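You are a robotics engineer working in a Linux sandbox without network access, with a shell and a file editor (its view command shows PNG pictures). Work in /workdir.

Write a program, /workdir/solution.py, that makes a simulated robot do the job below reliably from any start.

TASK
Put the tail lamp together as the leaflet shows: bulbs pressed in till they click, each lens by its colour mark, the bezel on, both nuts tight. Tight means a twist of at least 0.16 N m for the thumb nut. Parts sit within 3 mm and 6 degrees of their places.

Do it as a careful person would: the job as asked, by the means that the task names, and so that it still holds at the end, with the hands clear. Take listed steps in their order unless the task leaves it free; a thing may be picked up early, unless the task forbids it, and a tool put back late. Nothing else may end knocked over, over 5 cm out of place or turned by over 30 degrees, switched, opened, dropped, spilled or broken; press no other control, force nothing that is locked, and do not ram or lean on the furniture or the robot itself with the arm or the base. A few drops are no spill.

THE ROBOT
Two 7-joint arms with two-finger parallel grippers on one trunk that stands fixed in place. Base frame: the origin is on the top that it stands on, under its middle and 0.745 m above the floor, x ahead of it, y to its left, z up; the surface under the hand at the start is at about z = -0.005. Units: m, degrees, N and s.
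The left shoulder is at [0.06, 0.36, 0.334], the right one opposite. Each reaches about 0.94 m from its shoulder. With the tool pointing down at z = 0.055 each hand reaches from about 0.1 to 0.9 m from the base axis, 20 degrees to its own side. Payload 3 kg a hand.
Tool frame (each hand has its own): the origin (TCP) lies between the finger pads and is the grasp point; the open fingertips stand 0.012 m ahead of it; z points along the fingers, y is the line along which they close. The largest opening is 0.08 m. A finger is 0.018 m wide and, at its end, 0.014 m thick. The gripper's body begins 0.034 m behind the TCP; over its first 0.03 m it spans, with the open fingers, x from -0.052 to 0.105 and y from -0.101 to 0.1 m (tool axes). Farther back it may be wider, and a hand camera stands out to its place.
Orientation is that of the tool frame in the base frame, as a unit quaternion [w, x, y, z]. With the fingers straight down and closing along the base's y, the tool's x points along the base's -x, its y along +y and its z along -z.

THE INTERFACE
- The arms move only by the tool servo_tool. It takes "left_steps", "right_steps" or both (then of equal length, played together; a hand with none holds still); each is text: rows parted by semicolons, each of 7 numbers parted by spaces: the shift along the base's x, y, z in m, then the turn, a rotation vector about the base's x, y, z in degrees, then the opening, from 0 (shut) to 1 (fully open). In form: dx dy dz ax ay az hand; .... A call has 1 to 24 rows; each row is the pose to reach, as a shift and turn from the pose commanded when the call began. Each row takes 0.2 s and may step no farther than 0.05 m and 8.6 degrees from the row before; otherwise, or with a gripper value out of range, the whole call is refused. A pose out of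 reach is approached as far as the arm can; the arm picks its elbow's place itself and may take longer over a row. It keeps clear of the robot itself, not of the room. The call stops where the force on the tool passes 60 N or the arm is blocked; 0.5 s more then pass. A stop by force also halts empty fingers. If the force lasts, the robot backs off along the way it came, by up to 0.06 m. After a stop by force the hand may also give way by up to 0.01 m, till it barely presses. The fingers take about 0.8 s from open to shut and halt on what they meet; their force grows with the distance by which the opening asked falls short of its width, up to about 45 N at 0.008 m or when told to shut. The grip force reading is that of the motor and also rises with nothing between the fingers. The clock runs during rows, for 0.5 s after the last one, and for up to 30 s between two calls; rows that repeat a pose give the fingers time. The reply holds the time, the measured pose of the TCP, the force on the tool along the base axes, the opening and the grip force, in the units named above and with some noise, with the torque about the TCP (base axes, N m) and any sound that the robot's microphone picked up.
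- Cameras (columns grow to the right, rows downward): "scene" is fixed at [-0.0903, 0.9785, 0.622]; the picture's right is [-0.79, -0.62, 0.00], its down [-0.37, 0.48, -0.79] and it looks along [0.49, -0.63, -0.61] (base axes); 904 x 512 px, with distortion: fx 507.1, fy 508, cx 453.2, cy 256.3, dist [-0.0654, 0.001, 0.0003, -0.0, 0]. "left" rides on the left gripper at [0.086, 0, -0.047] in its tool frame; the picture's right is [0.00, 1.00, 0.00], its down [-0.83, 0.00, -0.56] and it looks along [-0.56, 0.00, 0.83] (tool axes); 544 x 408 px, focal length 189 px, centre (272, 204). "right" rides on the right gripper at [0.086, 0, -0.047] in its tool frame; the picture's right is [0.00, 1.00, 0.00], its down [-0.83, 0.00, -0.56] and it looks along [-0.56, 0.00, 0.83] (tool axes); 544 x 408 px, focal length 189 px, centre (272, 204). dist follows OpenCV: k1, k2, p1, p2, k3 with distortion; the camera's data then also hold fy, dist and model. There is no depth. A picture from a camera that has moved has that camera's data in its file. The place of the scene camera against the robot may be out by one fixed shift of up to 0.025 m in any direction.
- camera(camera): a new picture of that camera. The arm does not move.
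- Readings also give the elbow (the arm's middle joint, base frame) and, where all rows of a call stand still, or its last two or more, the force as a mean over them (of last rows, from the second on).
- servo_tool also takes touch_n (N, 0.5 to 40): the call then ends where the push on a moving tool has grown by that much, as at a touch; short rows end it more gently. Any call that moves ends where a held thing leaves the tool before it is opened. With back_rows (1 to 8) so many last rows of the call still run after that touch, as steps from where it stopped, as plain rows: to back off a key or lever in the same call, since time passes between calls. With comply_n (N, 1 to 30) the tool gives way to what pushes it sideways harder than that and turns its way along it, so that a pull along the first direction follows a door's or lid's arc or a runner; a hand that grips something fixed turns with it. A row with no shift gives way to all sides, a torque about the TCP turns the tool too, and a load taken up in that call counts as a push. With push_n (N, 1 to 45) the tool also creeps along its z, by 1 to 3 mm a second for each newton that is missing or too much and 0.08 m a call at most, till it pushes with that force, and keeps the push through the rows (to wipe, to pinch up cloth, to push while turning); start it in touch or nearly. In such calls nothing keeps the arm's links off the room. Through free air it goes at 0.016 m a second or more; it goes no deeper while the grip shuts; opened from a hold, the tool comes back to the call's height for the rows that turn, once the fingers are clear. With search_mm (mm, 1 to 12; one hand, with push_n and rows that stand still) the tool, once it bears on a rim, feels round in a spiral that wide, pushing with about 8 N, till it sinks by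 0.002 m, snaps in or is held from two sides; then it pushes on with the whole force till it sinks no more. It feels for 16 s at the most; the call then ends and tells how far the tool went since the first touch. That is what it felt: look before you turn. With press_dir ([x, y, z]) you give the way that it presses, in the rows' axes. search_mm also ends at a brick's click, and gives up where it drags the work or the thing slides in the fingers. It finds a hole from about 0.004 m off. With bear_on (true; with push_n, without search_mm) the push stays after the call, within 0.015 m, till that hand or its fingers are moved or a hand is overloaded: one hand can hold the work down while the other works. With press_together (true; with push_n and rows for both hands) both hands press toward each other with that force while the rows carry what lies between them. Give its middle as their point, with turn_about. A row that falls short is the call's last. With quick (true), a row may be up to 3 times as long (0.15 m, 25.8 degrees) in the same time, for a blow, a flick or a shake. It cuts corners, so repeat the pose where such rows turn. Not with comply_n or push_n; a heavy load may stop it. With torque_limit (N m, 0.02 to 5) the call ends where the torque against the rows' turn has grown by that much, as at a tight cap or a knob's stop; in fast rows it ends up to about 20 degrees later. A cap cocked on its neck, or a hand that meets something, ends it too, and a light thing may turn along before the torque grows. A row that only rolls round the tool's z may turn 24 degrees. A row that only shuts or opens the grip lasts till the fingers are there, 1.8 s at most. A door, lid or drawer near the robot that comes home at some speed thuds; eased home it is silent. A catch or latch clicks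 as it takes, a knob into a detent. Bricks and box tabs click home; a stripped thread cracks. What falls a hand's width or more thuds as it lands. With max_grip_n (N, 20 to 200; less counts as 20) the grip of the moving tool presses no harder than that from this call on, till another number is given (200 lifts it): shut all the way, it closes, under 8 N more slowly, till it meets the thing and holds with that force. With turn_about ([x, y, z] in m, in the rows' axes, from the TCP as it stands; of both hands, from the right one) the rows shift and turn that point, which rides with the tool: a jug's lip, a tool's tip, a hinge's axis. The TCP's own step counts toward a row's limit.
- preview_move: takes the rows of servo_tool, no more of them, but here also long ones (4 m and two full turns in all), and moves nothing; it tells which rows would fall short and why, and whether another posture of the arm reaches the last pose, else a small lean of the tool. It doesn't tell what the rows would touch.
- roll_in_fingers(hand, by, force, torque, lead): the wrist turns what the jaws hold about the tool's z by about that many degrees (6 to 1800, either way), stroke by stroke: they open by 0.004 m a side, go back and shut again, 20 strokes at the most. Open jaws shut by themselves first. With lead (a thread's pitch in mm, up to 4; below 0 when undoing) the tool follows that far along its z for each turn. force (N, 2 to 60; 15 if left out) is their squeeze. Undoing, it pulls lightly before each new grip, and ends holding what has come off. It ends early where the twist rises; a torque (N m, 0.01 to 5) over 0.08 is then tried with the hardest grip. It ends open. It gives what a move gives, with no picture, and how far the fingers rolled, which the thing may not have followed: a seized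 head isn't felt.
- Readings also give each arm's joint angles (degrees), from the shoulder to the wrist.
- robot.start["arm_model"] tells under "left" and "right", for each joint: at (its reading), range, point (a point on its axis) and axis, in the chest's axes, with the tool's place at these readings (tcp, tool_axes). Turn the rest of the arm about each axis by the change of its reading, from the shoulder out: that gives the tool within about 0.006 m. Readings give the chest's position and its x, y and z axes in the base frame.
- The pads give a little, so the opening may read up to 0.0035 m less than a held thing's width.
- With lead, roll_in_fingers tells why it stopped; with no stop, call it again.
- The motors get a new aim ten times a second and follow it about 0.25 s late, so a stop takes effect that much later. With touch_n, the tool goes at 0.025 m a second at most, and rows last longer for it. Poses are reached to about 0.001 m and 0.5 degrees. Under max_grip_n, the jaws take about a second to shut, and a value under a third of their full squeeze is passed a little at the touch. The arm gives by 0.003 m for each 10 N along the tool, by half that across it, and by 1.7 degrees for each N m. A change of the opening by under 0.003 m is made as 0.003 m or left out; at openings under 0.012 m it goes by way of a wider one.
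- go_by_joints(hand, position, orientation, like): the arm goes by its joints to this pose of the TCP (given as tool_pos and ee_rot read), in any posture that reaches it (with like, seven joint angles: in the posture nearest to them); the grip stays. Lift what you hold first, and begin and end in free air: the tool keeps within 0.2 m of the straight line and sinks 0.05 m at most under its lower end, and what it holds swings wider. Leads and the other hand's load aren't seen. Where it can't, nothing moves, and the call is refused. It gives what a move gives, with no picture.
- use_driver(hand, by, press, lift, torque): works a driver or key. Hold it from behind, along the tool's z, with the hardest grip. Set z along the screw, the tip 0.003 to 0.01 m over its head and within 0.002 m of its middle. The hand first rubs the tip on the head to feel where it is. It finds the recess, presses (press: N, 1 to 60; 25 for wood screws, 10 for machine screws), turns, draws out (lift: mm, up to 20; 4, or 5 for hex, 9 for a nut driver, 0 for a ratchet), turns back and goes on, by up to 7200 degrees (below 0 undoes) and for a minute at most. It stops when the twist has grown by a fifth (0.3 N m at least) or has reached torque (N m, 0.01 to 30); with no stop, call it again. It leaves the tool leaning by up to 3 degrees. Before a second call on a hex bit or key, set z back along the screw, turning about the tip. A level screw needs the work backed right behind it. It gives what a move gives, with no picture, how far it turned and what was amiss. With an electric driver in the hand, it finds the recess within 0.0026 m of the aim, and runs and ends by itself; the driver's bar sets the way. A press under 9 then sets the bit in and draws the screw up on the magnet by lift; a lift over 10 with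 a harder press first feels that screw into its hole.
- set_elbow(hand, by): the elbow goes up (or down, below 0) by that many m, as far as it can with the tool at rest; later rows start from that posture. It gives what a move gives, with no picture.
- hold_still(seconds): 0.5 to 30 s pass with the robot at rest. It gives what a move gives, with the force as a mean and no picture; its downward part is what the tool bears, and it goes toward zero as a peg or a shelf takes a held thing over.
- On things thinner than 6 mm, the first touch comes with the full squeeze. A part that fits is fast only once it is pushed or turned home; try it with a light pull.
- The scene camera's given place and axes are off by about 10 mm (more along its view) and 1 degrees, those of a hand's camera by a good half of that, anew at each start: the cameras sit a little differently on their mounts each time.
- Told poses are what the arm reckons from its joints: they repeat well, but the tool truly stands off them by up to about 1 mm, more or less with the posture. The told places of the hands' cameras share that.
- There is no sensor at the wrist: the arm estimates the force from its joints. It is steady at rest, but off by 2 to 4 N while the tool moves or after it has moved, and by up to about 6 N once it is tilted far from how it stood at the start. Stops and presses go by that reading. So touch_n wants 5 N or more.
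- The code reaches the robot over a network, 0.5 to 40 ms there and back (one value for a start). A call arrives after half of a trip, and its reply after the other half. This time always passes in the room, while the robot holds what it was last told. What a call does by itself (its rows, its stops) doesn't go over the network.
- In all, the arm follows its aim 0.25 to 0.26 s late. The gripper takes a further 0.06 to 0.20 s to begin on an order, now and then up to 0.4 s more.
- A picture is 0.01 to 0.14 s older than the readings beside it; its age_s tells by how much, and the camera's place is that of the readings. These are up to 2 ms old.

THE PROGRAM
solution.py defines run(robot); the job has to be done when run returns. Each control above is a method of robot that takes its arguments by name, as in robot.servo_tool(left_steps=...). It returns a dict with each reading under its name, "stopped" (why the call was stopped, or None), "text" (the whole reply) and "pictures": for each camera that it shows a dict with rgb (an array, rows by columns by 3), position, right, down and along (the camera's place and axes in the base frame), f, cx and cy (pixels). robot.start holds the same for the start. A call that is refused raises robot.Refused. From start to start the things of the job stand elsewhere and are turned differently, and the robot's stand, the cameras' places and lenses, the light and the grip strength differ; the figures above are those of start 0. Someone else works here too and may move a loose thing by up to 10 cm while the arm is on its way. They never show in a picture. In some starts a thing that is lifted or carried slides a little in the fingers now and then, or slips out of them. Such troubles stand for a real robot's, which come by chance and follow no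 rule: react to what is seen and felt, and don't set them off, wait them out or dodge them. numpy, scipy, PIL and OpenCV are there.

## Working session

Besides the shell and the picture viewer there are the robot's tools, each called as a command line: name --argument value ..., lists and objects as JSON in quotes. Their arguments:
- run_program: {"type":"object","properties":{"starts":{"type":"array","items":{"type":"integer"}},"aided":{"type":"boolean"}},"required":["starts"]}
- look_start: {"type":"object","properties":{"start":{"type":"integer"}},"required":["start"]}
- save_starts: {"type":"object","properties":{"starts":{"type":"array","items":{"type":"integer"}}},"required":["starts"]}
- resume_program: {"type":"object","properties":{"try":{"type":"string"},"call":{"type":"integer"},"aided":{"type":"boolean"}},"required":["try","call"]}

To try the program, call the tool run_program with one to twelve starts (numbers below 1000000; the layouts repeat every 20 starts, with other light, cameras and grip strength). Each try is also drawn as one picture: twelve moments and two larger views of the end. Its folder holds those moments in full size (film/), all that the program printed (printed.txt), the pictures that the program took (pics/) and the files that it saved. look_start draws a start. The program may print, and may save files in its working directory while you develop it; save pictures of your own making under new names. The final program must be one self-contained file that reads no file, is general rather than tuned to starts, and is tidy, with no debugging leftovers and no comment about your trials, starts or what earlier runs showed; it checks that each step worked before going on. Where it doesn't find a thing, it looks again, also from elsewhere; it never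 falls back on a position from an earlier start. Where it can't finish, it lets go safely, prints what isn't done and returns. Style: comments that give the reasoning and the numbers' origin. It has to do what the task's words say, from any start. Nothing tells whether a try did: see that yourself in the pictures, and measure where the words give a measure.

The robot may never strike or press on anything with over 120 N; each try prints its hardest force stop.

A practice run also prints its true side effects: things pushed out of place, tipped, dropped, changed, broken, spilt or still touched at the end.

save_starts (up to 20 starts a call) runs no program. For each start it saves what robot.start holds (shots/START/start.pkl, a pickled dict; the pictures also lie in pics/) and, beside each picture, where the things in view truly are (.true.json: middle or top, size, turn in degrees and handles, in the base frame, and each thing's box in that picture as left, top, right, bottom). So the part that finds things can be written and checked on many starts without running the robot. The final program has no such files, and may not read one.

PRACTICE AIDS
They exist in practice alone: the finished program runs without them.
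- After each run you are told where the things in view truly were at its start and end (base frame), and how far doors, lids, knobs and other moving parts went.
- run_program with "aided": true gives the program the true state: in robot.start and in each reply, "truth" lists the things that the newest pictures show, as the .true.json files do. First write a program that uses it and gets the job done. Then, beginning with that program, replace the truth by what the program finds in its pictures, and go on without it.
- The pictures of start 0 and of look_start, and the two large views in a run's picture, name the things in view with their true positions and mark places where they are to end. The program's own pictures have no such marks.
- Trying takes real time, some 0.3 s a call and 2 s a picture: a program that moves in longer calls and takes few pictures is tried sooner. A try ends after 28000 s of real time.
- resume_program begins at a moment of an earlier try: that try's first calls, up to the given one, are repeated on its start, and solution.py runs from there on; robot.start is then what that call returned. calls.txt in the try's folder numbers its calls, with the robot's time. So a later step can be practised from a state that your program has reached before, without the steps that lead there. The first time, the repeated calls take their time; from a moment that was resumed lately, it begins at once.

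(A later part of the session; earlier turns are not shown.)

```bash
cd /workdir && sed -n '331,$p' src/h_job.py; cat dev/hook.py
```

```text
        """See that a part sits on its seat; from all round, if one view leaves a doubt, as a highlight can."""
        bench = self.bench
        self.left.travel(self.tool_over(seat))
        view = self.left.look()
        bench.follow_body(view)
        if not bench.sits_on(bench.near_seat(seat, [view]), seat):
            self.survey(offset=0)
            if not bench.sits_on(bench.near_seat(seat, bench.views), seat):
                raise Setback(f"the {seat.kind.name} is not seen on its seat")

    # ---- the whole

    def free_hands(self, both):
        """Set down what the right hand was left with, and on request the left hand's part."""
        left, right = self.left, self.right
        if right.is_holding:
            left.park()
            spot = self.bench.open_spot(right.column)
            right.set_down(pointing_down(spot, heading(spot - right.column)))
        if not left.is_holding:
            self.held = None
        if self.held and both:
            self.put_down(self.source)

    def to_do(self):
        """The empty seats, in the leaflet's order."""
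        seats = ([seat_of(BULB, x) for x in SOCKETS] + [seat_of(*lens) for lens in zip(self.bench.lens_order, SOCKETS)]
                 + [seat_of(BEZEL)] + [seat_of(NUT, x) for x in STUDS])
        return seats[len(self.bench.mounted):]

    def work(self):
        """Fit part after part. Any setback leads to a fresh look at everything, from other places in turn."""
        for arm in (self.right, self.left):
            arm.slide(arm.aim.at_height(max(arm.aim.p[2], 0.32)))  # over the leaflet's top
        setbacks = 0
        while setbacks < TRIES:
            try:
                self.free_hands(both=setbacks % 2 == 0)
                self.survey(offset=4 * (setbacks % 3))
                for seat in self.to_do():
                    self.mount(seat, afresh=not setbacks)
                    setbacks = 0
                return
            except Setback as why:
                print(f"Setback: {why}.")
                setbacks += 1
                if setbacks == 5: break  # dbg

    def finish(self):
        """Let go, get the hands clear and tell what is left undone."""
        for step in (lambda: self.free_hands(both=True), self.right.park, self.left.park):
            try:
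                step()
            except Setback as why:
                print(f"Setback: {why}.")
        done = [seat.kind for seat in self.bench.mounted] if self.bench else []
        undone = [f"{count - done.count(kind)} {kind.name}" for kind, count in PARTS.items() if done.count(kind) < count]
        print(f"Not fitted: {', '.join(undone)}." if undone else "The tail lamp is assembled.")


def run(robot):
    fitter = Fitter(robot)
    try:
        fitter.work()
    finally:
        fitter.finish()


# ---- dev hooks
import sys,pickle,time
np.set_printoptions(suppress=True,precision=4,linewidth=200)
SHOTS=[]; TRUTH={}
class Spy:
    def __init__(s,robot): s._r=robot; s.start=robot.start; s.Refused=robot.Refused; s.n=0; s.last=robot.start; s.log=open('log.txt','w',buffering=1); s.f=open('shots.pk','wb'); s.k=0
    def __getattr__(s,name):
        def call(**kw):
            h=kw.get('hand') or ('right' if 'right_steps' in kw else 'left'); s.n+=1
            short={k:(v if not k.endswith('steps') else '%dx[%s]'%(v.count(';')+1,' '.join('%g'%round(float(a),4 if i<3 else 2) for i,a in enumerate(v.split(';')[-1].split())))) for k,v in kw.items() if k not in('orientation','hand')}
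            short=' '.join(f"{k[:6]}={np.round(v,3).tolist() if isinstance(v,list) else v}" for k,v in short.items())
            try: r=getattr(s._r,name)(**kw)
            except s.Refused as e: print(f'#{s.n} REFUSED',name,short,e,file=s.log); raise
            if name=='camera':
                c=kw['camera']; pic=dict(r['pictures'][c]); q=s.last[c+'_ee_rot']
                pic.update(pose=(np.array(s.last[c+'_tool_pos']),Rotation.from_quat([*q[1:],q[0]]).as_matrix()),gap=s.last[c+'_finger_gap'],truth=r.get('truth'),h=c,tag=f'#{s.n}')
                pic['rgb']=cv2.imencode('.png',pic['rgb'],[16,1])[1]; pickle.dump(pic,s.f); s.f.flush(); TRUTH['now']=r.get('truth')
                print(f'#{s.n} shot {s.k}',file=s.log); s.k+=1
            else:
                s.last=r
                if name!='hold_still' or r.get('heard'):
                    extra=[l for l in r['text'].split('\n') if not l.startswith(('left_','right_','chest','time_s','truth','stopped','left joints allow','right joints allow'))]
                    print(f"#{s.n} t{r['time_s']} {name[:5]} {h[0]} {short} -> {r[h+'_tool_pos']} F{r[h+'_wrist_force']} Tz{r[h+'_torque'][2]} g{r[h+'_finger_gap']}/{r[h+'_finger_force']} q{np.round(r[h+'_joint angles']).astype(int).tolist()}".replace(', ',' '),(r['stopped'] or '')[:60],' '.join(extra)[:260],file=s.log)
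            return r
        return call
_run=run
def run(robot):
    spy=Spy(robot); out=sys.stdout; sys.stdout=spy.log; t=time.process_time()
    try: _run(spy)
    finally: sys.stdout=out; print('calls',spy.n,'shots',spy.k,'cpu',round(time.process_time()-t))
def truth(thing):
    T=[t for t in TRUTH.get('now') or [] if thing.kind.name in t['name']]
    if T:
        c=thing.pose({BULB:[0,0,-.008],BODY:[0,0,.019]}.get(thing.kind,[0,0,0])); t=min(T,key=lambda t:np.linalg.norm(t['centre']-c))
        print('    truth',t['name'],t['centre'],'err',((c-t['centre'])*1e3).round(1),'tilt',t['tilt'],round(thing.tilt,1),'yaw',t['yaw'],round(heading(thing.pose.R[:,0]),1))
```

```bash
cd /workdir && cat src/c_view.py src/d_calib.py src/e_find.py; cat dev/sm.py dev/lg.sh dev/sub.py
```

```text
# ---------------------------------------------------------------- pictures

def sample(image, uv):
    """Interpolated pixel values at uv (any shape that ends in 2)."""
    flat = np.clip(uv.reshape(-1, 2), -1000, 2000).astype(np.float32)
    count = len(flat)
    flat = np.resize(flat, (count // 1024 + 1, 1024, 2))
    values = cv2.remap(image, flat, None, cv2.INTER_LINEAR, borderMode=cv2.BORDER_REPLICATE)
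    return values.reshape(-1, *image.shape[2:])[:count].reshape(uv.shape[:-1] + image.shape[2:])


def is_mat(rgb):
    red, green, blue = np.moveaxis(rgb, -1, 0)
    return (green > 1.12 * red + 2) & (green > 0.93 * blue)


class View:
    """A hand camera's picture with the camera's and the tool's pose."""

    def __init__(self, picture, tool, gap, correction, cast):
        self.rgb = cv2.GaussianBlur(np.float32(picture["rgb"] / cast), (0, 0), 0.7)
        self.told = Pose(picture["position"], np.c_[picture["right"], picture["down"], picture["along"]])
        self.focal = picture["f"]
        # The told centre counts from the picture's corner, indices from a pixel's middle.
        self.centre = np.array([picture["cx"], picture["cy"]]) - 0.5
        self.tool, self.gap = tool, gap
        self.correct(correction)

    def correct(self, correction):
        """Place the camera, and mask the picture's border and the hand itself."""
        self.camera = self.told * correction
        self.clear = np.zeros(self.rgb.shape[:2], np.uint8)
        self.clear[3:-3, 3:-3] = 1
        self.hide([self.tool((finger + Y * self.gap / 2) * [1, side, 1]) for side in (-1, 1) for finger in FINGER])
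        self.clear[int(self.project(self.tool(PALM_EDGE))[1]):] = 0

    def hide(self, convex_pieces):
        for points in convex_pieces:
            ahead = points[self.camera.local(points)[:, 2] > 0.01]
            if len(ahead):
                outline = cv2.convexHull(np.int32(self.project(ahead).round()))
                cv2.fillConvexPoly(self.clear, outline, 0)
                cv2.polylines(self.clear, [outline], True, 0, 3)

    def without(self, things):
        """The same view with these things masked."""
        view = copy.copy(self)
        view.clear = self.clear.copy()
        view.hide([thing.pose(solid) for thing in things for solid in thing.kind.solids])
        return view

    def project(self, points):
        local = self.camera.local(points)
        return local[..., :2] / np.maximum(local[..., 2:], 0.005) * self.focal + self.centre

    def shows(self, uv):
        return sample(self.clear, uv) > 0

    def on_level(self, uv, z):
        """Where the rays through these pixels meet the height z."""
        rays = np.c_[(uv - self.centre) / self.focal, np.ones(len(uv))] @ self.camera.R.T
        return self.camera.p + rays * ((z - self.camera.p[2]) / np.minimum(rays[:, 2:], -1e-3))

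    def trace(self, pose, edge):
        """The rows of an edge that are in sight, with their pixels and their normals in the picture."""
        uv = self.project(pose(edge[:, :3]))
        along = unit(self.project(pose(edge[:, :3] + 1e-4 * edge[:, 3:])) - uv)
        seen = self.shows(uv)
        return edge[seen], uv[seen], along[seen, ::-1] * [1, -1]


def colour_steps(image, uv, normals, reach):
    """Along each pixel's normal, every half pixel: the contrast of a step in colour there, and its exact offset."""
    steps = np.arange(-reach - 1, reach + 1.1, 0.5)
    lines = uv[:, None] + steps[:, None] * normals[:, None]
    along = normals[:, None, ::-1] * [1, -1]
    colours = sample(image, np.stack([lines - along, lines, lines + along])).mean(0)
    change = colours[:, 2:] - colours[:, :-2]
    # A change of hue counts threefold: shadows hardly make one.
    grey = change.mean(2, keepdims=True)
    slope = np.linalg.norm(grey + 3 * (change - grey), axis=2) / (colours.mean((1, 2))[:, None] + 40)
    before, middle, after = slope[:, :-2], slope[:, 1:-1], slope[:, 2:]
    to_crest = 0.25 * (after - before) / np.maximum(2 * middle - before - after, 1e-9)
    return middle * ((middle >= before) & (middle > after)), steps[2:-2] + np.clip(to_crest, -0.25, 0.25)


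def clarity(contrast):
    """From 0 for the pictures' grain to 1 for a plain edge."""
    return np.clip(contrast / 0.08 - 0.25, 0, 1)


def find_edges(image, uv, normals, reach):
    """For each pixel: how far along its normal the nearest clear step in colour lies, and its clarity."""
    contrasts, offsets = colour_steps(image, uv, normals, reach)
    best = np.arange(len(uv)), np.argmax(contrasts * np.exp(-(offsets / reach) ** 2), 1)
    return offsets[best], clarity(contrasts[best])


def visible_edges(kind, pose, view):
    """The shape's outlines as this view has them, and its further edges, less what it hides itself."""
    edges = [kind.edges]
    for piece in kind.pieces:
        uv = np.float32(view.project(pose(piece)))
        hull = cv2.convexHull(uv, returnPoints=False).ravel()
        loop = np.r_[hull, hull[0]]
        sides = np.diff(uv[loop], axis=0)
        outward = unit(sides)[:, ::-1] * [1, -1]
        limits = (uv[hull] * outward).sum(1) + 1
        edges[1:] = [edge[(view.project(pose(edge[:, :3])) @ outward.T > limits).any(1)] for edge in edges[1:]]
        run = np.r_[0, np.cumsum(np.linalg.norm(sides, axis=1))]
        stations = np.linspace(0, run[-1], int(np.clip(4 * np.sqrt(run[-1]), 12, 150)), endpoint=False)
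        before, at, after = (np.transpose([np.interp((stations + ahead) % run[-1], run, c) for c in piece[loop].T])
                             for ahead in (-0.5, 0, 0.5))
        edges.append(np.c_[at, unit(after - before)])
    return np.vstack(edges)


def probe(kind, pose, views, play, measure, reach):
    """Measure across the shape's edges in all views. First comes how far each part of the play moves each edge."""
    found = []
    for view in views:
        edge, uv, normals = view.trace(pose, visible_edges(kind, pose, view))
        if len(edge) > 5:
            slopes = [100 * ((view.project(pose.moved(nudge)(edge[:, :3])) - uv) * normals).sum(1)
                      for nudge in np.diag(play) / 100]
            found.append((np.transpose(slopes), *measure(view.rgb, uv, normals, reach)))
    return [np.concatenate(column) for column in zip(*found)] or (np.zeros((1, 6)), np.zeros(1), np.zeros(1))


SCATTER = np.random.default_rng(0).normal(size=(400, 6)) * np.linspace(0, 1, 400)[:, None] ** 0.25


def fit(kind, pose, views, play, reach=8):
    """Pull a shape onto the edges in the views; play says by how much each part of a twist may be off.

    Returns the pose and the share of the shape's edges that the pictures bear out.
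    """
    first, step = pose, np.zeros(6)
    # A search over the whole play comes first, or the shape may lock on to a neighbouring edge.
    slopes, contrasts, _ = probe(kind, pose, views, play, colour_steps, reach)
    if not slopes.any():
        return pose, 0.0
    rewards = np.pad(ndimage.gaussian_filter1d(clarity(contrasts), 2, mode="constant"), ((0, 0), (1, 1)))
    for spread in (0.8, 0.3, 0.1):
        trials = step + spread * SCATTER
        cells = np.int32(np.clip(2 * (trials @ slopes.T + reach) + 1.5, 0, 4 * reach + 2))
        step = trials[np.argmax(rewards[np.arange(len(slopes)), cells].mean(1) - 0.002 * (trials ** 2).sum(1))]
    for reach in (2, 1.5, 1.5):
        pose = pose.moved(step * play)
        slopes, offsets, strengths = probe(kind, pose, views, play, find_edges, reach)
        used, step = first.twist_to(pose) / play, np.zeros(6)
        for tolerance in (2, 1, 1):
            weights = strengths / (1 + ((offsets - slopes @ step) / tolerance) ** 2) ** 2
            step = np.linalg.solve(slopes.T * weights @ slopes + np.eye(6), slopes.T * weights @ offsets - used)
    return pose.moved(step * play), np.mean(strengths * np.exp(-(offsets - slopes @ step) ** 2))


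# ---------------------------------------------------------------- calibration

GRID = 0.05  # the cutting mat's squares


def colour_cast(views):
    """The camera's tint, read off the palest things in sight: the leaflet, the fingers."""
    pixels = np.vstack([view.rgb[::3, ::3].reshape(-1, 3) for view in views])
    pixels = pixels[pixels.max(1) < 245]
    palest = pixels[pixels.min(1) >= np.percentile(pixels.min(1), 93)]
    return np.median(palest / palest.mean(1, keepdims=True), 0)


def grid_pixels(view):
    """Pixels on the middle of the mat's pale lines, and the heading of the line at each."""
    mat = cv2.erode(is_mat(cv2.blur(view.rgb, (5, 5))) & view.clear, np.ones((9, 9)))
    grey = np.log(view.rgb.mean(2) + 10)
    du, dv, duu, duv, dvv = (ndimage.gaussian_filter(grey, 1.5, order)
                             for order in ((0, 1), (1, 0), (0, 2), (1, 1), (2, 0)))
    bend = np.maximum(np.hypot((duu - dvv) / 2, duv) - (duu + dvv) / 2, 1e-9)
    angle = np.arctan2(2 * duv, duu - dvv) / 2
    to_crest = (dv * np.cos(angle) - du * np.sin(angle)) / bend
    found = np.nonzero(mat & (bend > 0.003) & (abs(to_crest) < 0.5))
    along = np.c_[np.cos(angle[found]), np.sin(angle[found])]
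    uv = np.transpose(found[::-1]) + along[:, ::-1] * [-1, 1] * to_crest[found][:, None]
    places = view.on_level(uv, 0)
    near = flat_distance(places, view.camera.p) < 0.35
    return uv[near], heading((view.on_level(uv + along, 0) - places)[near].T)


def calibrate(views):
    """From views with the hand open: how the camera truly sits on its mount, and the table's height.

    The finger pads fix its place against the tool; the mat's grid fixes its tilt and the height.
    """
    mounts = [view.tool.inverse() * view.told for view in views]
    mount = mounts[0].moved(np.mean([mounts[0].twist_to(other) for other in mounts], 0))
    # In the mean picture the fingers stay sharp while the room behind them fades.
    hand = copy.copy(views[0])
    hand.rgb, hand.camera, hand.clear = np.mean([view.rgb for view in views], 0), mount, np.ones_like(hand.clear)
    _, _, normals = hand.trace(Pose(), PAD_EDGES)
    shifts = np.mgrid[-16:17, -16:17, -20:21:2].reshape(3, -1).T / 1000
    uv = hand.project(PAD_EDGES[:, :3] - (shifts @ mount.R.T)[:, None])
    grey = np.log(hand.rgb.mean(2) + 10)
    steps = sample(grey, uv + 1.5 * normals) - sample(grey, uv - 1.5 * normals)
    best = np.argmax(np.sqrt(abs(steps.reshape(len(uv), -1, 8).mean(2))).sum(1))
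    pad_pixels = uv[best] + normals * find_edges(hand.rgb, uv[best], normals, 3)[0][:, None]

    lines = [grid_pixels(view) for view in views]
    grid_yaw = np.angle(sum(np.exp(4j * np.radians(headings)).sum() for _, headings in lines), deg=True) / 4
    families = {quarter: [uv[abs(wrap(2 * (headings - grid_yaw - quarter))) < 20] for uv, headings in lines]
                for quarter in (0, 90)}

    def misfit(values):  # in pixels
        correction, (table, yaw, roll) = Pose().moved(values[:6]), values[6:]
        hand.camera = Pose(R=turn(UP, roll)) * mount * correction  # the last joint's reading is a little off
        errors = [2 * ((hand.project(PAD_EDGES[:, :3]) - pad_pixels) * normals).sum(1)] * 20  # they count most
        for view in views:
            view.camera = view.told * correction
        for quarter, family in families.items():
            places = np.vstack([view.on_level(pixels, table) for view, pixels in zip(views, family)])
            phases = np.exp(2j * np.pi / GRID * places @ turn(UP, yaw + quarter) @ Y)
            errors.append(np.angle(phases * phases.sum().conj()) * GRID / (2 * np.pi) * hand.focal / hand.told.p[2])
        return np.concatenate(errors)

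    values = np.r_[shifts[best], 0, 0, 0, -0.005, grid_yaw, 0]
    for tolerance in (2, 0.3):
        values = least_squares(misfit, values, loss="cauchy", f_scale=tolerance, x_scale="jac", max_nfev=25).x
    if np.median(abs(misfit(values))) > 0.8:
        raise Setback("the camera could not be calibrated")
    return Pose().moved(values[:6]), values[6]


# ---------------------------------------------------------------- finding things

CELL = 0.002
# The part of the table that the left hand can work on, as a map.
MAP = np.dstack(np.mgrid[0:0.72:CELL, -0.42:0.9:CELL])


def from_above(view, z, cells=MAP):
    """The view as a map of whatever lies at height z, and how steeply it sees each cell."""
    uv = view.project(np.dstack([cells, np.full(cells.shape[:2], z)]))
    steepness = np.cos(np.arctan2(flat_distance(cells, view.camera.p), view.camera.p[2] - z))
    return sample(view.rgb, uv), np.float32(steepness * view.shows(uv))


def likely_places(kind, views, table, count):
    """Where, and turned how, the map looks most like the kind does from above."""
    maps, steepness = zip(*(from_above(view, table + kind.rests[0][1] + kind.inside[0, 2] + 0.002) for view in views))
    weights = np.array(steepness) ** 10 + 1e-9
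    likeness = cv2.GaussianBlur(np.float32(np.average(kind.likeness(np.array(maps)), 0, weights)), (0, 0), 1)
    half = int(np.linalg.norm(kind.outside, axis=1).max() / CELL) + 2
    scores, yaws = np.zeros((2, *likeness.shape), np.float32)
    for yaw in kind.yaws:
        stencil = np.zeros((2 * half + 1, 2 * half + 1), np.float32)
        for points, sign in ((kind.inside, 1), (kind.outside, -1)):
            np.add.at(stencil, tuple(np.int32((turn(UP, yaw) @ points.T)[:2] / CELL + half + 0.5)), sign / len(points))
        score = cv2.filter2D(likeness, -1, stencil) * (np.max(steepness, 0) > 0.6)
        scores, yaws = np.maximum(score, scores), np.where(score > scores, yaw, yaws)
    peaks = np.nonzero((scores == ndimage.maximum_filter(scores, 15)) & (scores > 0.12))
    return [(MAP[peaks][i], yaws[peaks][i], scores[peaks][i]) for i in np.argsort(-scores[peaks])[:count]]


def best_views(views, point, count=3):
    showing = [view for view in views if view.shows(view.project(point))]
    return sorted(showing, key=lambda view: np.linalg.norm(view.camera.p - point))[:count]


def play(across, up, tilt, yaw):
    return np.array([across, across, up, tilt, tilt, yaw])


def with_base_found(bulb, views, within):
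    """Turn a lying bulb so that its base covers the bright, yellowish streak beside the ball.

    The base mirrors the tray at its outline, so edges tell little about it.
    """
    poses = [bulb.turned(yaw) for yaw in sorted(range(-within, within, 3), key=abs)]
    points = np.array([[(0, y, -z) for z in (16, 19, 22, 25)] for y in (-11, 11, -5, -2.5, 0, 2.5, 5)]) / 1000
    streak = 0
    for view in views:
        uv = view.project(np.array([pose(points) for pose in poses]))
        logs = np.log(sample(view.rgb, uv) + 15)
        tone = 4 * logs[..., 0] - 3 * logs[..., 2]
        rays = unit(np.array([pose(points[4]) for pose in poses]) - view.camera.p)
        past_ball = np.linalg.norm(np.cross(rays, bulb.p - view.camera.p), axis=-1) > 0.0135
        streak = streak + (tone[:, 2:].mean(1) - tone[:, :2].mean(1)) * past_ball * view.shows(uv[:, 4])
    return poses[np.argmax(streak.mean(1) + streak.min(1))]


def stands_out(kind, pose, views):
    """The share of its surroundings that a thing at this pose beats in its own colour."""
    shares = []
    for view in views:
        rim = visible_edges(kind, pose, view)[len(kind.edges):, :3]
        outside = rim + 0.005 * unit(rim) if kind.is_round else kind.outside
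        pixels = (view.project(pose(points)) for points in (kind.inside, outside))
        within, beside = (kind.likeness(sample(view.rgb, uv))[view.shows(uv)] for uv in pixels)
        if len(within) and len(beside):
            shares.append(np.mean(np.percentile(within, 30) > beside + 0.15))
    return np.mean(sorted(shares)[-2:]) if shares else 0.0


def refit(kind, pose, views, slack):
    """Fit a thing that is about at this pose; tell how well the views bear it out (0 to 1)."""
    pose, support = fit(kind.outline, pose, views, slack)
    return pose, support * stands_out(kind, pose, views)


def pose_at(kind, place, yaw, views, ground):
    """The way of lying at this place that the views bear out best, and how well."""
    trials = []
    for rank, (tilt, height) in enumerate(kind.rests):
        point = np.r_[place, ground + height]
        near = best_views(views, point)
        for way in range(0, 360, 45) if tilt % 180 and kind is not BULB else [yaw]:
            pose, score = refit(kind, Pose(point, turn(UP, way) @ turn(Y, tilt)), near,
                                play(0.004, 0.003, 0.3, 20 if kind.is_round else 2))
            trials.append((score - 0.02 * rank - 15 * max(abs(pose.p[2] - point[2]) - 0.002, 0), pose, point, near))
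    score, pose, point, near = max(trials, key=lambda trial: trial[0])
    if abs(pose.p[2] - point[2]) < 0.003:  # the ground tells its height better than distant views do
        pose = fit(kind.outline, pose.at_height(point[2]), near, play(0.002, 0.0001, 0.1, 1))[0]
    if kind is BULB and near and pose.axis[2] < 0.9:
        pose = with_base_found(pose, near, 180)
    return pose, score
import sys,glob,re
# one line per attempt
for d in sorted(glob.glob('/workdir/runs/'+sys.argv[1])):
    print('---',d.split('/')[-1]); out=''
    for l in open(d+'/log.txt'):
        l=l.rstrip(); w=l.split()
        nums=lambda s:[float(x) for x in re.findall(r'-?\d+\.?\d*',s)]
        if l.startswith('=='): print(out) if out else 0; out=w[1][:5]+':'
        elif l.startswith('  grasp'): out+=f" g{w[1]}{'M' if w[3]=='True' else ''} r{nums(l)[2]:.2f}"
        elif l.startswith('  held'): n=nums(l); out+=f" h{n[0]*100:.0f}"+(f"{n[1:]}" if n[0]<.6 or abs(n[1])>2.5 or abs(n[3]-5.5)>3.5 or 5<abs(n[4])<50 or abs(n[5])>5 else '')
        elif l.startswith('  body') and float(w[1])<.55: out+=' b'+w[1]
        elif l.startswith('  follow') and float(w[1])<.6: out+=' fo'+w[1]
        elif l.startswith('  short'): n=nums(l)[-3:]; out+=f" SEARCH{n}" if 'search' in l else f" s{n[0]}"
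        elif l.startswith('  click'): out+=' click'+w[2]
        elif l.startswith('  stops'): out+=w[1].replace('0','.')
        elif l.startswith('  filled'): n=nums(l); out+=f" F{n[0]*100:.0f}/{(n[2]**2+n[3]**2+n[4]**2)**.5:.1f}"
        elif l.startswith('Setback'): out+=f' !{call}'+l[8:70]
        elif l.startswith(('Not f','The tail')): out+='\n'+l
        elif l.startswith('#'):
            call=w[0]
            if 'heard' in l and 'snap' not in l: out+=f' [{call} '+l.split('heard:')[1][:20]+']'
            if 'left the tool' in l or 'held thing' in l: out+=f' [{call} LEFT TOOL]'
            if 'out of reach' in l or 'fell short' in l: out+=f' [{call} reach]'
    print(out)
#!/bin/bash
# lg.sh RUN from to : compact log
awk -v a=$2 -v b=$3 '/^#/{n=substr($1,2)+0} n>=a&&n<=b' /workdir/runs/$1/log.txt | sed -e 's/ like=\[[^]]*\]//' -e 's/ positi=\[[^]]*\]//' -e 's/left_s=\|right_=//' -e 's/ t[0-9.]* / /' -e 's/stopped in row/STOP/' -e 's/ (left hand): the force on the tool//' -e 's/servo //' | cut -c1-${4:-200}
def sub(f,a,b):
    import glob
    f=glob.glob(f'/workdir/src/{f}_*.py')[0] if len(f)==1 else f
    s=open(f).read(); assert s.count(a)==1,(f,a,s.count(a)); open(f,'w').write(s.replace(a,b))
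```

```bash
cd /workdir && ls runs | tail -8; for r in 025_start10 025_start7; do echo == $r; grep -n -i -E "60 N|force on the tool|passed|overload|blocked" runs/$r/log.txt | cut -c1-330; done
```

```text
024_start2
024_start3
025_start10
025_start4
025_start6
025_start7
025_start8
025_start9
== 025_start10
71:#62 t94.7 servo l left_s=18x[0 0 -0.0532 0 0 0 0] touch_=6 -> [0.2602 0.1097 0.0072] F[-2.1 0.2 1.3] Tz0.18 g0.0255/25.9 q[51 20 0 166 -2 -5 26] stopped in row 15 (left hand): the force on the tool changed 
146:#123 t188.5 servo l left_s=9x[0 0 -0.024 0 0 0 0] touch_=6 -> [0.383 0.3461 0.0404] F[-1.3 -2.0 0.4] Tz0.06 g0.0236/25.3 q[2 11 0 166 -1 5 -74] stopped in row 8 (left hand): the force on the tool changed  
152:#128 t197.3 servo l left_s=22x[0 0 -0.0635 0 0 0 0] touch_=6 -> [0.3834 0.3449 0.0617] F[-2.2 -0.7 1.7] Tz0.14 g0.0/34.8 q[2 5 0 168 0 6 -75] stopped in row 20 (left hand): the force on the tool changed 
159:#135 t205.1 servo l left_s=3x[0 0 -0.002 0 0 0 0] -> [0.3863 0.3446 0.0608] F[-2.9 -1.6 1.3] Tz0.03 g0.0/0.0 q[2 6 0 168 -1 6 -74] stopped in row 3 (left hand): the force on the tool passed i heard: snap stops so far: 1, the hardest at 82 N
192:#161 t242.9 servo l left_s=18x[0 0 -0.0532 0 0 0 0] touch_=6 -> [0.2596 0.1101 0.0071] F[-2.8 -3.2 -0.1] Tz0.14 g0.0256/25.3 q[51 20 0 165 -1 -5 26] stopped in row 15 (left hand): the force on the tool changed stops so far: 1, the hardest at 82 N
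267:#222 t338.9 servo l left_s=8x[0 0 -0.024 0 0 0 0] touch_=6 -> [0.3968 0.2911 0.0414] F[-1.3 -1.8 1.9] Tz0.13 g0.0236/24.0 q[12 12 -2 164 -6 4 -61] stopped in row 8 (left hand): the force on the tool changed  stops so far: 1, the hardest at 82 N
273:#227 t347.6 servo l left_s=22x[0 0 -0.0633 0 0 0 0] touch_=6 -> [0.3972 0.2903 0.0616] F[-2.1 -0.1 0.5] Tz0.09 g0.0/35.0 q[11 7 1 165 -1 8 -65] stopped in row 20 (left hand): the force on the tool changed stops so far: 1, the hardest at 82 N
312:#259 t392.7 servo l left_s=18x[0 0 -0.0532 0 0 0 0] touch_=6 -> [0.2606 0.1095 0.0133] F[-2.8 -1.8 0.5] Tz0.2 g0.0232/26.2 q[52 18 -1 166 -1 -4 45] stopped in row 12 (left hand): the force on the tool changed stops so far: 1, the hardest at 82 N
387:#320 t488.0 servo l left_s=8x[0 0 -0.024 0 0 0 0] touch_=6 -> [0.4081 0.2375 0.04] F[-2.2 -0.2 0.9] Tz0.17 g0.0236/25.2 q[14 14 5 160 7 4 -65] stopped in row 8 (left hand): the force on the tool changed  stops so far: 1, the hardest at 82 N
393:#325 t496.7 servo l left_s=22x[0 0 -0.0634 0 0 0 0] touch_=6 -> [0.4086 0.2364 0.0617] F[-1.7 -1.4 1.3] Tz0.18 g0.0/35.2 q[14 10 5 160 -4 10 -56] stopped in row 21 (left hand): the force on the tool changed stops so far: 1, the hardest at 82 N
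400:#332 t504.5 servo l left_s=3x[0 0 -0.002 0 0 0 0] -> [0.4105 0.2353 0.0609] F[0.6 -2.3 -0.1] Tz0.28 g0.0/0.1 q[14 10 5 160 -5 10 -55] stopped in row 3 (left hand): the force on the tool passed i heard: snap stops so far: 2, the hardest at 125 N
486:#401 t594.2 servo l left_s=17x[0 0 -0.051 0 0 0 0] touch_=6 -> [0.3871 0.3452 0.0358] F[-2.0 -1.3 -0.5] Tz0.2 g0.046/27.1 q[2 12 0 166 0 1 -76] stopped in row 17 (left hand): the force on the tool changed stops so far: 2, the hardest at 125 N
528:#431 t630.3 servo l left_s=17x[0 0 -0.051 0 0 0 0] touch_=6 -> [0.3986 0.2901 0.0357] F[-1.7 -1.2 -0.7] Tz0.05 g0.0452/26.8 q[11 14 0 163 -5 3 -63] stopped in row 17 (left hand): the force on the tool changed stops so far: 2, the hardest at 125 N
570:#461 t665.7 servo l left_s=17x[0 0 -0.051 0 0 0 0] touch_=6 -> [0.4099 0.2348 0.0365] F[-1.1 -0.8 1.1] Tz0.27 g0.0452/26.6 q[18 15 1 159 -2 6 -57] stopped in row 17 (left hand): the force on the tool changed stops so far: 2, the hardest at 125 N
613:#492 t703.9 servo l left_s=18x[0 0 -0.054 0 0 0 0] touch_=6 -> [0.3986 0.29 0.0406] F[-2.4 0.0 0.0] Tz0.13 g0.0585/25.9 q[12 12 0 164 3 4 -69] stopped in row 12 (left hand): the force on the tool changed stops so far: 2, the hardest at 125 N
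615:#493 t706.4 servo l left_s=9x[0 0 -0.026 0 0 0 0] touch_=12 -> [0.3989 0.2902 0.0201] F[-1.9 -1.3 -0.4] Tz0.19 g0.0585/26.0 q[12 17 1 162 3 0 -69] stopped in row 9 (left hand): the force on the tool changed  stops so far: 2, the hardest at 125 N
658:#524 t745.1 servo l left_s=8x[0 0 -0.022 0 0 0 0] touch_=6 -> [0.3774 0.3937 0.0478] F[-1.0 -0.6 0.5] Tz0.03 g0.0224/25.7 q[-7 9 2 168 3 3 -87] stopped in row 5 (left hand): the force on the tool changed  stops so far: 2, the hardest at 125 N
660:#525 t746.3 servo l left_s=6x[0 0 -0.0161 0 0 0 0] touch_=12 -> [0.3778 0.3939 0.0477] F[-1.7 -1.7 -0.3] Tz0.1 g0.0224/26.1 q[-7 9 2 168 3 3 -87] stopped in row 3 (left hand): the force on the tool changed  stops so far: 2, the hardest at 125 N
669:#532 t765.4 servo l left_s=18x[0 0 -0.0532 0 0 0 0] touch_=6 -> [0.3525 -0.1448 0.0139] F[-1.7 -1.3 -0.1] Tz-0.01 g0.0224/26.0 q[59 38 1 117 -2 25 -39] stopped in row 13 (left hand): the force on the tool changed stops so far: 2, the hardest at 125 N
== 025_start7
46:#40 t66.5 servo l left_s=16x[0 0 -0.0475 0 0 0 0] touch_=6 -> [0.3602 0.2403 0.0125] F[0.3 2.5 -0.8] Tz0.08 g0.0255/31.3 q[21 18 1 165 1 -4 -26] stopped in row 12 (left hand): the force on the tool changed 
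121:#101 t158.8 servo l left_s=8x[0 0 -0.024 0 0 0 0] touch_=6 -> [0.3644 0.1053 0.0451] F[0.9 0.3 -0.3] Tz0.03 g0.0235/23.9 q[38 15 2 154 -3 13 28] stopped in row 8 (left hand): the force on the tool changed  
127:#106 t167.0 servo l left_s=20x[0 0 -0.0583 0 0 0 0] touch_=6 -> [0.3658 0.1052 0.0665] F[0.6 1.4 1.2] Tz-0.11 g0.0/49.4 q[37 11 2 156 -3 14 28] stopped in row 19 (left hand): the force on the tool changed 
166:#138 t211.6 servo l left_s=16x[0 0 -0.0475 0 0 0 0] touch_=6 -> [0.3499 0.2193 0.0131] F[0.1 1.8 -0.5] Tz0.0 g0.0258/25.2 q[26 18 0 166 -1 -4 -24] stopped in row 12 (left hand): the force on the tool changed 
241:#199 t303.7 servo l left_s=8x[0 0 -0.024 0 0 0 0] touch_=6 -> [0.3103 0.1188 0.0458] F[0.4 1.9 0.8] Tz-0.07 g0.0235/24.0 q[42 11 1 163 -4 7 33] stopped in row 8 (left hand): the force on the tool changed  
247:#204 t311.9 servo l left_s=20x[0 0 -0.0585 0 0 0 0] touch_=6 -> [0.3113 0.119 0.0664] F[0.3 1.3 0.6] Tz0.0 g0.0/49.7 q[41 6 2 164 -2 10 31] stopped in row 18 (left hand): the force on the tool changed 
294:#244 t368.9 servo l left_s=16x[0 0 -0.0475 0 0 0 0] touch_=6 -> [0.3599 0.2395 0.019] F[1.3 1.8 0.9] Tz0.05 g0.0232/31.4 q[6 30 25 139 138 -18 91] stopped in row 11 (left hand): the force on the tool changed 
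385:#321 t483.3 servo l left_s=8x[0 0 -0.024 0 0 0 0] touch_=6 -> [0.2585 0.1328 0.0535] F[0.2 1.3 -0.2] Tz0.02 g0.0235/23.8 q[74 23 -34 144 -142 -21 -7] stopped in row 5 (left hand): the force on the tool changed  
387:#322 t484.9 servo l left_s=6x[0 0 -0.0151 0 0 0 0] touch_=12 -> [0.2582 0.1326 0.0444] F[-0.1 1.8 2.3] Tz0.13 g0.0235/23.5 q[71 24 -31 144 -141 -19 -10] stopped in row 6 (left hand): the force on the tool changed  
393:#327 t492.9 servo l left_s=19x[0 0 -0.0568 0 0 0 0] touch_=6 -> [0.2573 0.1329 0.0662] F[1.6 0.6 0.6] Tz-0.04 g0.0/48.7 q[77 22 -37 144 -144 -22 -6] stopped in row 17 (left hand): the force on the tool changed 
449:#371 t548.4 servo l left_s=17x[0 0 -0.051 0 0 0 0] touch_=6 -> [0.3654 0.1049 0.0406] F[0.3 1.5 1.9] Tz-0.07 g0.0444/25.1 q[38 16 2 154 -2 9 27] stopped in row 17 (left hand): the force on the tool changed 
491:#401 t585.3 servo l left_s=17x[0 0 -0.051 0 0 0 0] touch_=6 -> [0.3115 0.119 0.0409] F[0.6 1.6 1.4] Tz-0.2 g0.0444/26.0 q[42 13 1 163 -2 4 31] stopped in row 17 (left hand): the force on the tool changed 
541:#439 t633.5 servo l left_s=17x[0 0 -0.051 0 0 0 0] touch_=6 -> [0.2568 0.1332 0.0409] F[0.7 1.3 1.9] Tz-0.09 g0.0458/25.7 q[69 24 -30 145 -139 -18 -12] stopped in row 17 (left hand): the force on the tool changed 
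592:#478 t688.6 servo l left_s=18x[0 0 -0.054 0 0 0 0] touch_=6 -> [0.3111 0.1193 0.053] F[1.5 2.3 1.6] Tz-0.05 g0.0583/32.3 q[42 10 1 164 -1 7 30] stopped in row 9 (left hand): the force on the tool changed  
594:#479 t689.7 servo l left_s=11x[0 0 -0.0326 0 0 0 0] touch_=12 -> [0.3112 0.1192 0.0525] F[1.9 2.6 0.0] Tz-0.13 g0.0583/32.0 q[42 10 1 164 -1 7 30] stopped in row 3 (left hand): the force on the tool changed  
598:#481 t694.4 servo l left_s=8x[0 0 -0.0232 0 0 0 0] touch_=12 -> [0.3099 0.1196 0.0436] F[2.4 1.0 -0.6] Tz-0.17 g0.0583/31.9 q[43 12 1 164 -1 5 30] stopped in row 3 (left hand): the force on the tool changed  
631:#509 t730.1 servo l left_s=18x[0 0 -0.054 0 0 0 0] touch_=6 -> [0.3109 0.1179 0.0553] F[1.0 1.1 1.5] Tz-0.13 g0.0583/31.7 q[46 9 -1 164 3 7 27] stopped in row 9 (left hand): the force on the tool changed  
633:#510 t731.2 servo l left_s=11x[0 0 -0.0319 0 0 0 0] touch_=12 -> [0.3109 0.1179 0.0552] F[-0.6 1.9 4.6] Tz-0.2 g0.0583/32.0 q[46 9 -1 164 4 8 26] stopped in row 3 (left hand): the force on the tool changed  
635:#511 t737.7 servo l left_s=8x[0 0 0 0 0 0 0] push_n=10 search=4 -> [0.3111 0.1187 0.0261] F[1.0 0.8 0.0] Tz-0.05 g0.0583/32.0 q[43 16 2 163 6 0 24] stopped in row 8 (left hand): the force on the tool passed i the left tool went since the first touch: [0.0002, 0.0006, -0.029] stops so far: 1, the hardest at 79 N
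637:#512 t738.5 servo l left_s=1x[0 0 0 0 0 0 0.85] max_gr=200 -> [0.3111 0.1186 0.0253] F[0.7 1.2 0.7] Tz-0.01 g0.0684/0.1 q[43 16 2 162 6 0 24] stopped in row 1 (left hand): the force on the tool passed i stops so far: 2, the hardest at 79 N
694:#558 t798.1 servo l left_s=8x[0 0 -0.022 0 0 0 0] touch_=6 -> [0.4153 0.0925 0.046] F[0.8 2.5 0.5] Tz-0.03 g0.0226/31.0 q[34 19 2 147 -4 13 25] stopped in row 6 (left hand): the force on the tool changed  stops so far: 2, the hardest at 79 N
709:#572 t824.3 servo l left_s=15x[0 0 -0.0448 0 0 0 0] touch_=6 -> [0.3557 0.3511 0.0167] F[1.3 1.2 -1.2] Tz-0.21 g0.0226/29.6 q[-10 26 23 146 133 -14 -14] stopped in row 10 (left hand): the force on the tool changed stops so far: 2, the hardest at 79 N
```

```bash
cd /workdir && dev/lg.sh 025_start10 126 137 230; echo; dev/lg.sh 025_start10 225 236 230; echo; dev/lg.sh 025_start10 323 334 230; cat runs/025_start10/printed.txt | tail -20; ls runs/025_start10
```

```text
#126 l 1x[0.0003 -0.0009 0 -0.22 -2.21 0 0.42] -> [0.3829 0.3449 0.1145] F[-2.5 -0.9 -0.8] Tz0.01 g0.0336/0.1 q[2 -9 0 170 0 18 -75]  
#127 l 1x[0 0 0 0 0 0 0] max_gr=200 -> [0.383 0.3449 0.1144] F[-2.5 -1.0 -0.8] Tz0.02 g0.0/34.6 q[2 -9 0 170 0 18 -75]  
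#128 l 22x[0 0 -0.0635 0 0 0 0] touch_=6 -> [0.3834 0.3449 0.0617] F[-2.2 -0.7 1.7] Tz0.14 g0.0/34.8 q[2 5 0 168 0 6 -75] STOP 20 changed 
#129 l 3x[0 0 -0.002 0 0 0 0] -> [0.3833 0.345 0.0616] F[-1.5 -0.2 7.1] Tz0.17 g0.0/34.3 q[2 5 0 168 0 6 -75]  
#130 l 3x[0 0 -0.002 0 0 0 0] -> [0.3835 0.3451 0.0615] F[-2.1 -1.4 12.3] Tz0.13 g0.0/34.7 q[2 5 0 168 0 6 -75]  
#131 l 3x[0 0 -0.002 0 0 0 0] -> [0.3839 0.345 0.0615] F[-3.0 -0.9 18.1] Tz0.06 g0.0/35.1 q[2 6 0 168 0 6 -75]  
#132 l 3x[0 0 -0.002 0 0 0 0] -> [0.3845 0.3453 0.0614] F[-4.9 -1.5 24.4] Tz0.07 g0.0/34.8 q[2 6 0 168 0 6 -75]  
#133 l 3x[0 0 -0.002 0 0 0 0] -> [0.3849 0.3453 0.0613] F[-6.3 -1.1 29.8] Tz0.07 g0.0/34.4 q[2 6 0 168 0 6 -75]  
#134 l 3x[0 0 -0.002 0 0 0 0] -> [0.3856 0.3448 0.0611] F[-5.0 -0.6 34.6] Tz0.09 g0.0/34.4 q[2 6 0 168 0 6 -74]  
#135 l 3x[0 0 -0.002 0 0 0 0] -> [0.3863 0.3446 0.0608] F[-2.9 -1.6 1.3] Tz0.03 g0.0/0.0 q[2 6 0 168 -1 6 -74] STOP 3 passed i heard: snap stops so far: 1, the hardest at 82 N
  click at 1.3
#136 l 3x[0 0 0.0542 0 0 0 0] -> [0.3857 0.3449 0.1143] F[-1.8 0.3 -1.4] Tz0.08 g0.0/0.1 q[2 -8 0 170 0 18 -75]  stops so far: 1, the hardest at 82 N
#137 l 1x[0 0 0 0 0 0 0.5] max_gr=200 -> [0.3858 0.3449 0.1143] F[-1.9 0.1 -1.2] Tz0.1 g0.0401/0.1 q[2 -8 0 170 0 18 -75]  stops so far: 1, the hardest at 82 N

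#225 l 1x[0.0001 -0.0006 0 -0.65 0.51 -0 0.42] -> [0.3972 0.2902 0.1153] F[-2.1 -0.8 -1.0] Tz0.02 g0.0336/0.1 q[11 -6 1 166 0 20 -66]  stops so far: 1, the hardest at 82 N
#226 l 1x[0 0 0 0 0 0 0] max_gr=200 -> [0.3967 0.2906 0.1151] F[-2.3 -1.8 -0.6] Tz0.05 g0.0/34.7 q[11 -6 1 166 0 20 -66]  stops so far: 1, the hardest at 82 N
#227 l 22x[0 0 -0.0633 0 0 0 0] touch_=6 -> [0.3972 0.2903 0.0616] F[-2.1 -0.1 0.5] Tz0.09 g0.0/35.0 q[11 7 1 165 -1 8 -65] STOP 20 changed stops so far: 1, the hardest at 82 N
#228 l 3x[0 0 -0.002 0 0 0 0] -> [0.3973 0.2901 0.0616] F[-1.9 0.8 6.0] Tz0.08 g0.0/34.8 q[11 7 1 165 -1 8 -65]  stops so far: 1, the hardest at 82 N
#229 l 3x[0 0 -0.002 0 0 0 0] -> [0.3974 0.29 0.0615] F[-3.4 1.5 11.9] Tz0.08 g0.0/34.6 q[11 7 1 165 -2 8 -65]  stops so far: 1, the hardest at 82 N
#230 l 3x[0 0 -0.002 0 0 0 0] -> [0.3975 0.2903 0.0614] F[-3.5 0.4 16.9] Tz0.05 g0.0/34.9 q[11 7 1 165 -2 8 -65]  stops so far: 1, the hardest at 82 N
#231 l 3x[0 0 -0.002 0 0 0 0] -> [0.3977 0.2903 0.0614] F[-4.8 1.0 22.7] Tz0.07 g0.0/34.9 q[11 7 1 165 -2 8 -65]  stops so far: 1, the hardest at 82 N
#232 l 3x[0 0 -0.002 0 0 0 0] -> [0.3983 0.2904 0.0611] F[-5.4 1.4 27.9] Tz0.05 g0.0/34.8 q[11 7 1 165 -2 8 -65]  stops so far: 1, the hardest at 82 N
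#233 l 3x[0 0 -0.002 0 0 0 0] -> [0.3978 0.2901 0.0601] F[-8.7 1.3 31.4] Tz0.11 g0.0/35.2 q[11 8 0 165 -2 8 -65]  heard: snap stops so far: 1, the hardest at 82 N
  click at 31.4
#234 l 4x[0 0 0.0654 0 0 0 0] -> [0.3967 0.2902 0.1148] F[-2.4 -1.1 -0.6] Tz0.04 g0.0/34.5 q[10 -6 2 166 0 20 -66]  stops so far: 1, the hardest at 82 N
#235 l 1x[0 0 0 0 0 0 0.5] max_gr=200 -> [0.3968 0.2902 0.1147] F[-2.4 -1.2 -0.5] Tz0.05 g0.0401/0.0 q[10 -6 2 166 0 20 -66]  stops so far: 1, the hardest at 82 N
#236 l 1x[0 0 0 -0 0 -0 0.5] -> [0.3967 0.2902 0.1147] F[-2.5 -1.3 -0.6] Tz0.05 g0.0401/0.0 q[10 -6 2 166 0 20 -66]  stops so far: 1, the hardest at 82 N

#323 l 1x[0.0002 -0.0016 -0 2.21 0.51 0 0.42] -> [0.4084 0.2365 0.1147] F[-1.0 -1.5 -0.5] Tz0.0 g0.0336/0.0 q[13 -2 6 162 1 20 -59]  stops so far: 1, the hardest at 82 N
#324 l 1x[0 0 0 0 0 0 0] max_gr=200 -> [0.4083 0.2365 0.1147] F[-1.1 -1.5 -0.6] Tz0.0 g0.0/34.5 q[13 -2 6 162 1 20 -59]  stops so far: 1, the hardest at 82 N
#325 l 22x[0 0 -0.0634 0 0 0 0] touch_=6 -> [0.4086 0.2364 0.0617] F[-1.7 -1.4 1.3] Tz0.18 g0.0/35.2 q[14 10 5 160 -4 10 -56] STOP 21 changed stops so far: 1, the hardest at 82 N
#326 l 3x[0 0 -0.002 0 0 0 0] -> [0.4089 0.2363 0.0616] F[-2.4 -0.7 6.9] Tz0.17 g0.0/34.8 q[14 10 5 160 -4 10 -56]  stops so far: 1, the hardest at 82 N
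#327 l 3x[0 0 -0.002 0 0 0 0] -> [0.409 0.2363 0.0615] F[-2.7 -1.4 12.7] Tz0.21 g0.0/34.3 q[14 10 5 160 -4 10 -56]  stops so far: 1, the hardest at 82 N
#328 l 3x[0 0 -0.002 0 0 0 0] -> [0.4091 0.2363 0.0614] F[-4.1 -1.1 18.3] Tz0.25 g0.0/35.0 q[14 10 5 160 -4 10 -56]  stops so far: 1, the hardest at 82 N
#329 l 3x[0 0 -0.002 0 0 0 0] -> [0.409 0.236 0.0613] F[-4.3 0.7 24.1] Tz0.25 g0.0/34.5 q[14 10 5 160 -4 10 -55]  stops so far: 1, the hardest at 82 N
#330 l 3x[0 0 -0.002 0 0 0 0] -> [0.4093 0.2359 0.0612] F[-5.2 0.6 29.8] Tz0.25 g0.0/34.9 q[14 10 5 160 -5 10 -55]  stops so far: 1, the hardest at 82 N
#331 l 3x[0 0 -0.002 0 0 0 0] -> [0.4106 0.2351 0.0609] F[-5.1 -0.1 33.8] Tz0.27 g0.0/34.4 q[14 10 5 160 -5 10 -55]  stops so far: 1, the hardest at 82 N
#332 l 3x[0 0 -0.002 0 0 0 0] -> [0.4105 0.2353 0.0609] F[0.6 -2.3 -0.1] Tz0.28 g0.0/0.1 q[14 10 5 160 -5 10 -55] STOP 3 passed i heard: snap stops so far: 2, the hardest at 125 N
  click at -0.1
#333 l 3x[0 0 0.0541 0 0 0 0] -> [0.4101 0.2353 0.1135] F[-0.5 -2.3 -0.4] Tz-0.01 g0.0/0.0 q[13 -2 7 162 1 20 -59]  stops so far: 2, the hardest at 125 N
#334 l 1x[0.0004 0 0.0015 0.06 0.25 0.07 0] -> [0.4108 0.2358 0.1158] F[-1.7 -0.8 -0.8] Tz-0.11 g0.0/0.1 q[13 -2 7 162 1 20 -59]  stops so far: 2, the hardest at 125 N
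  File "<frozen runpy>", line 203, in _run_module_as_main
  File "<frozen runpy>", line 88, in _run_code
  File "solution.py", line 1393, in run
    try: _run(spy)
         ~~~~^^^^^
  File "solution.py", line 1360, in run
    fitter.work()
    ~~~~~~~~~~~^^
  File "solution.py", line 1337, in work
    self.mount(seat, afresh=not setbacks)
    ~~~~~~~~~~^^^^^^^^^^^^^^^^^^^^^^^^^^^
  File "solution.py", line 1287, in mount
    self.screw_down(seat)
    ~~~~~~~~~~~~~~~^^^^^^
  File "solution.py", line 1247, in screw_down
    arm.slide(arm.aim.turned(-STROKE), torque_limit=TIGHT)
                              ^^^^^^
NameError: name 'STROKE' is not defined
calls.txt
film
film.png
log.txt
pics
printed.txt
shots.pk
solution.py
```

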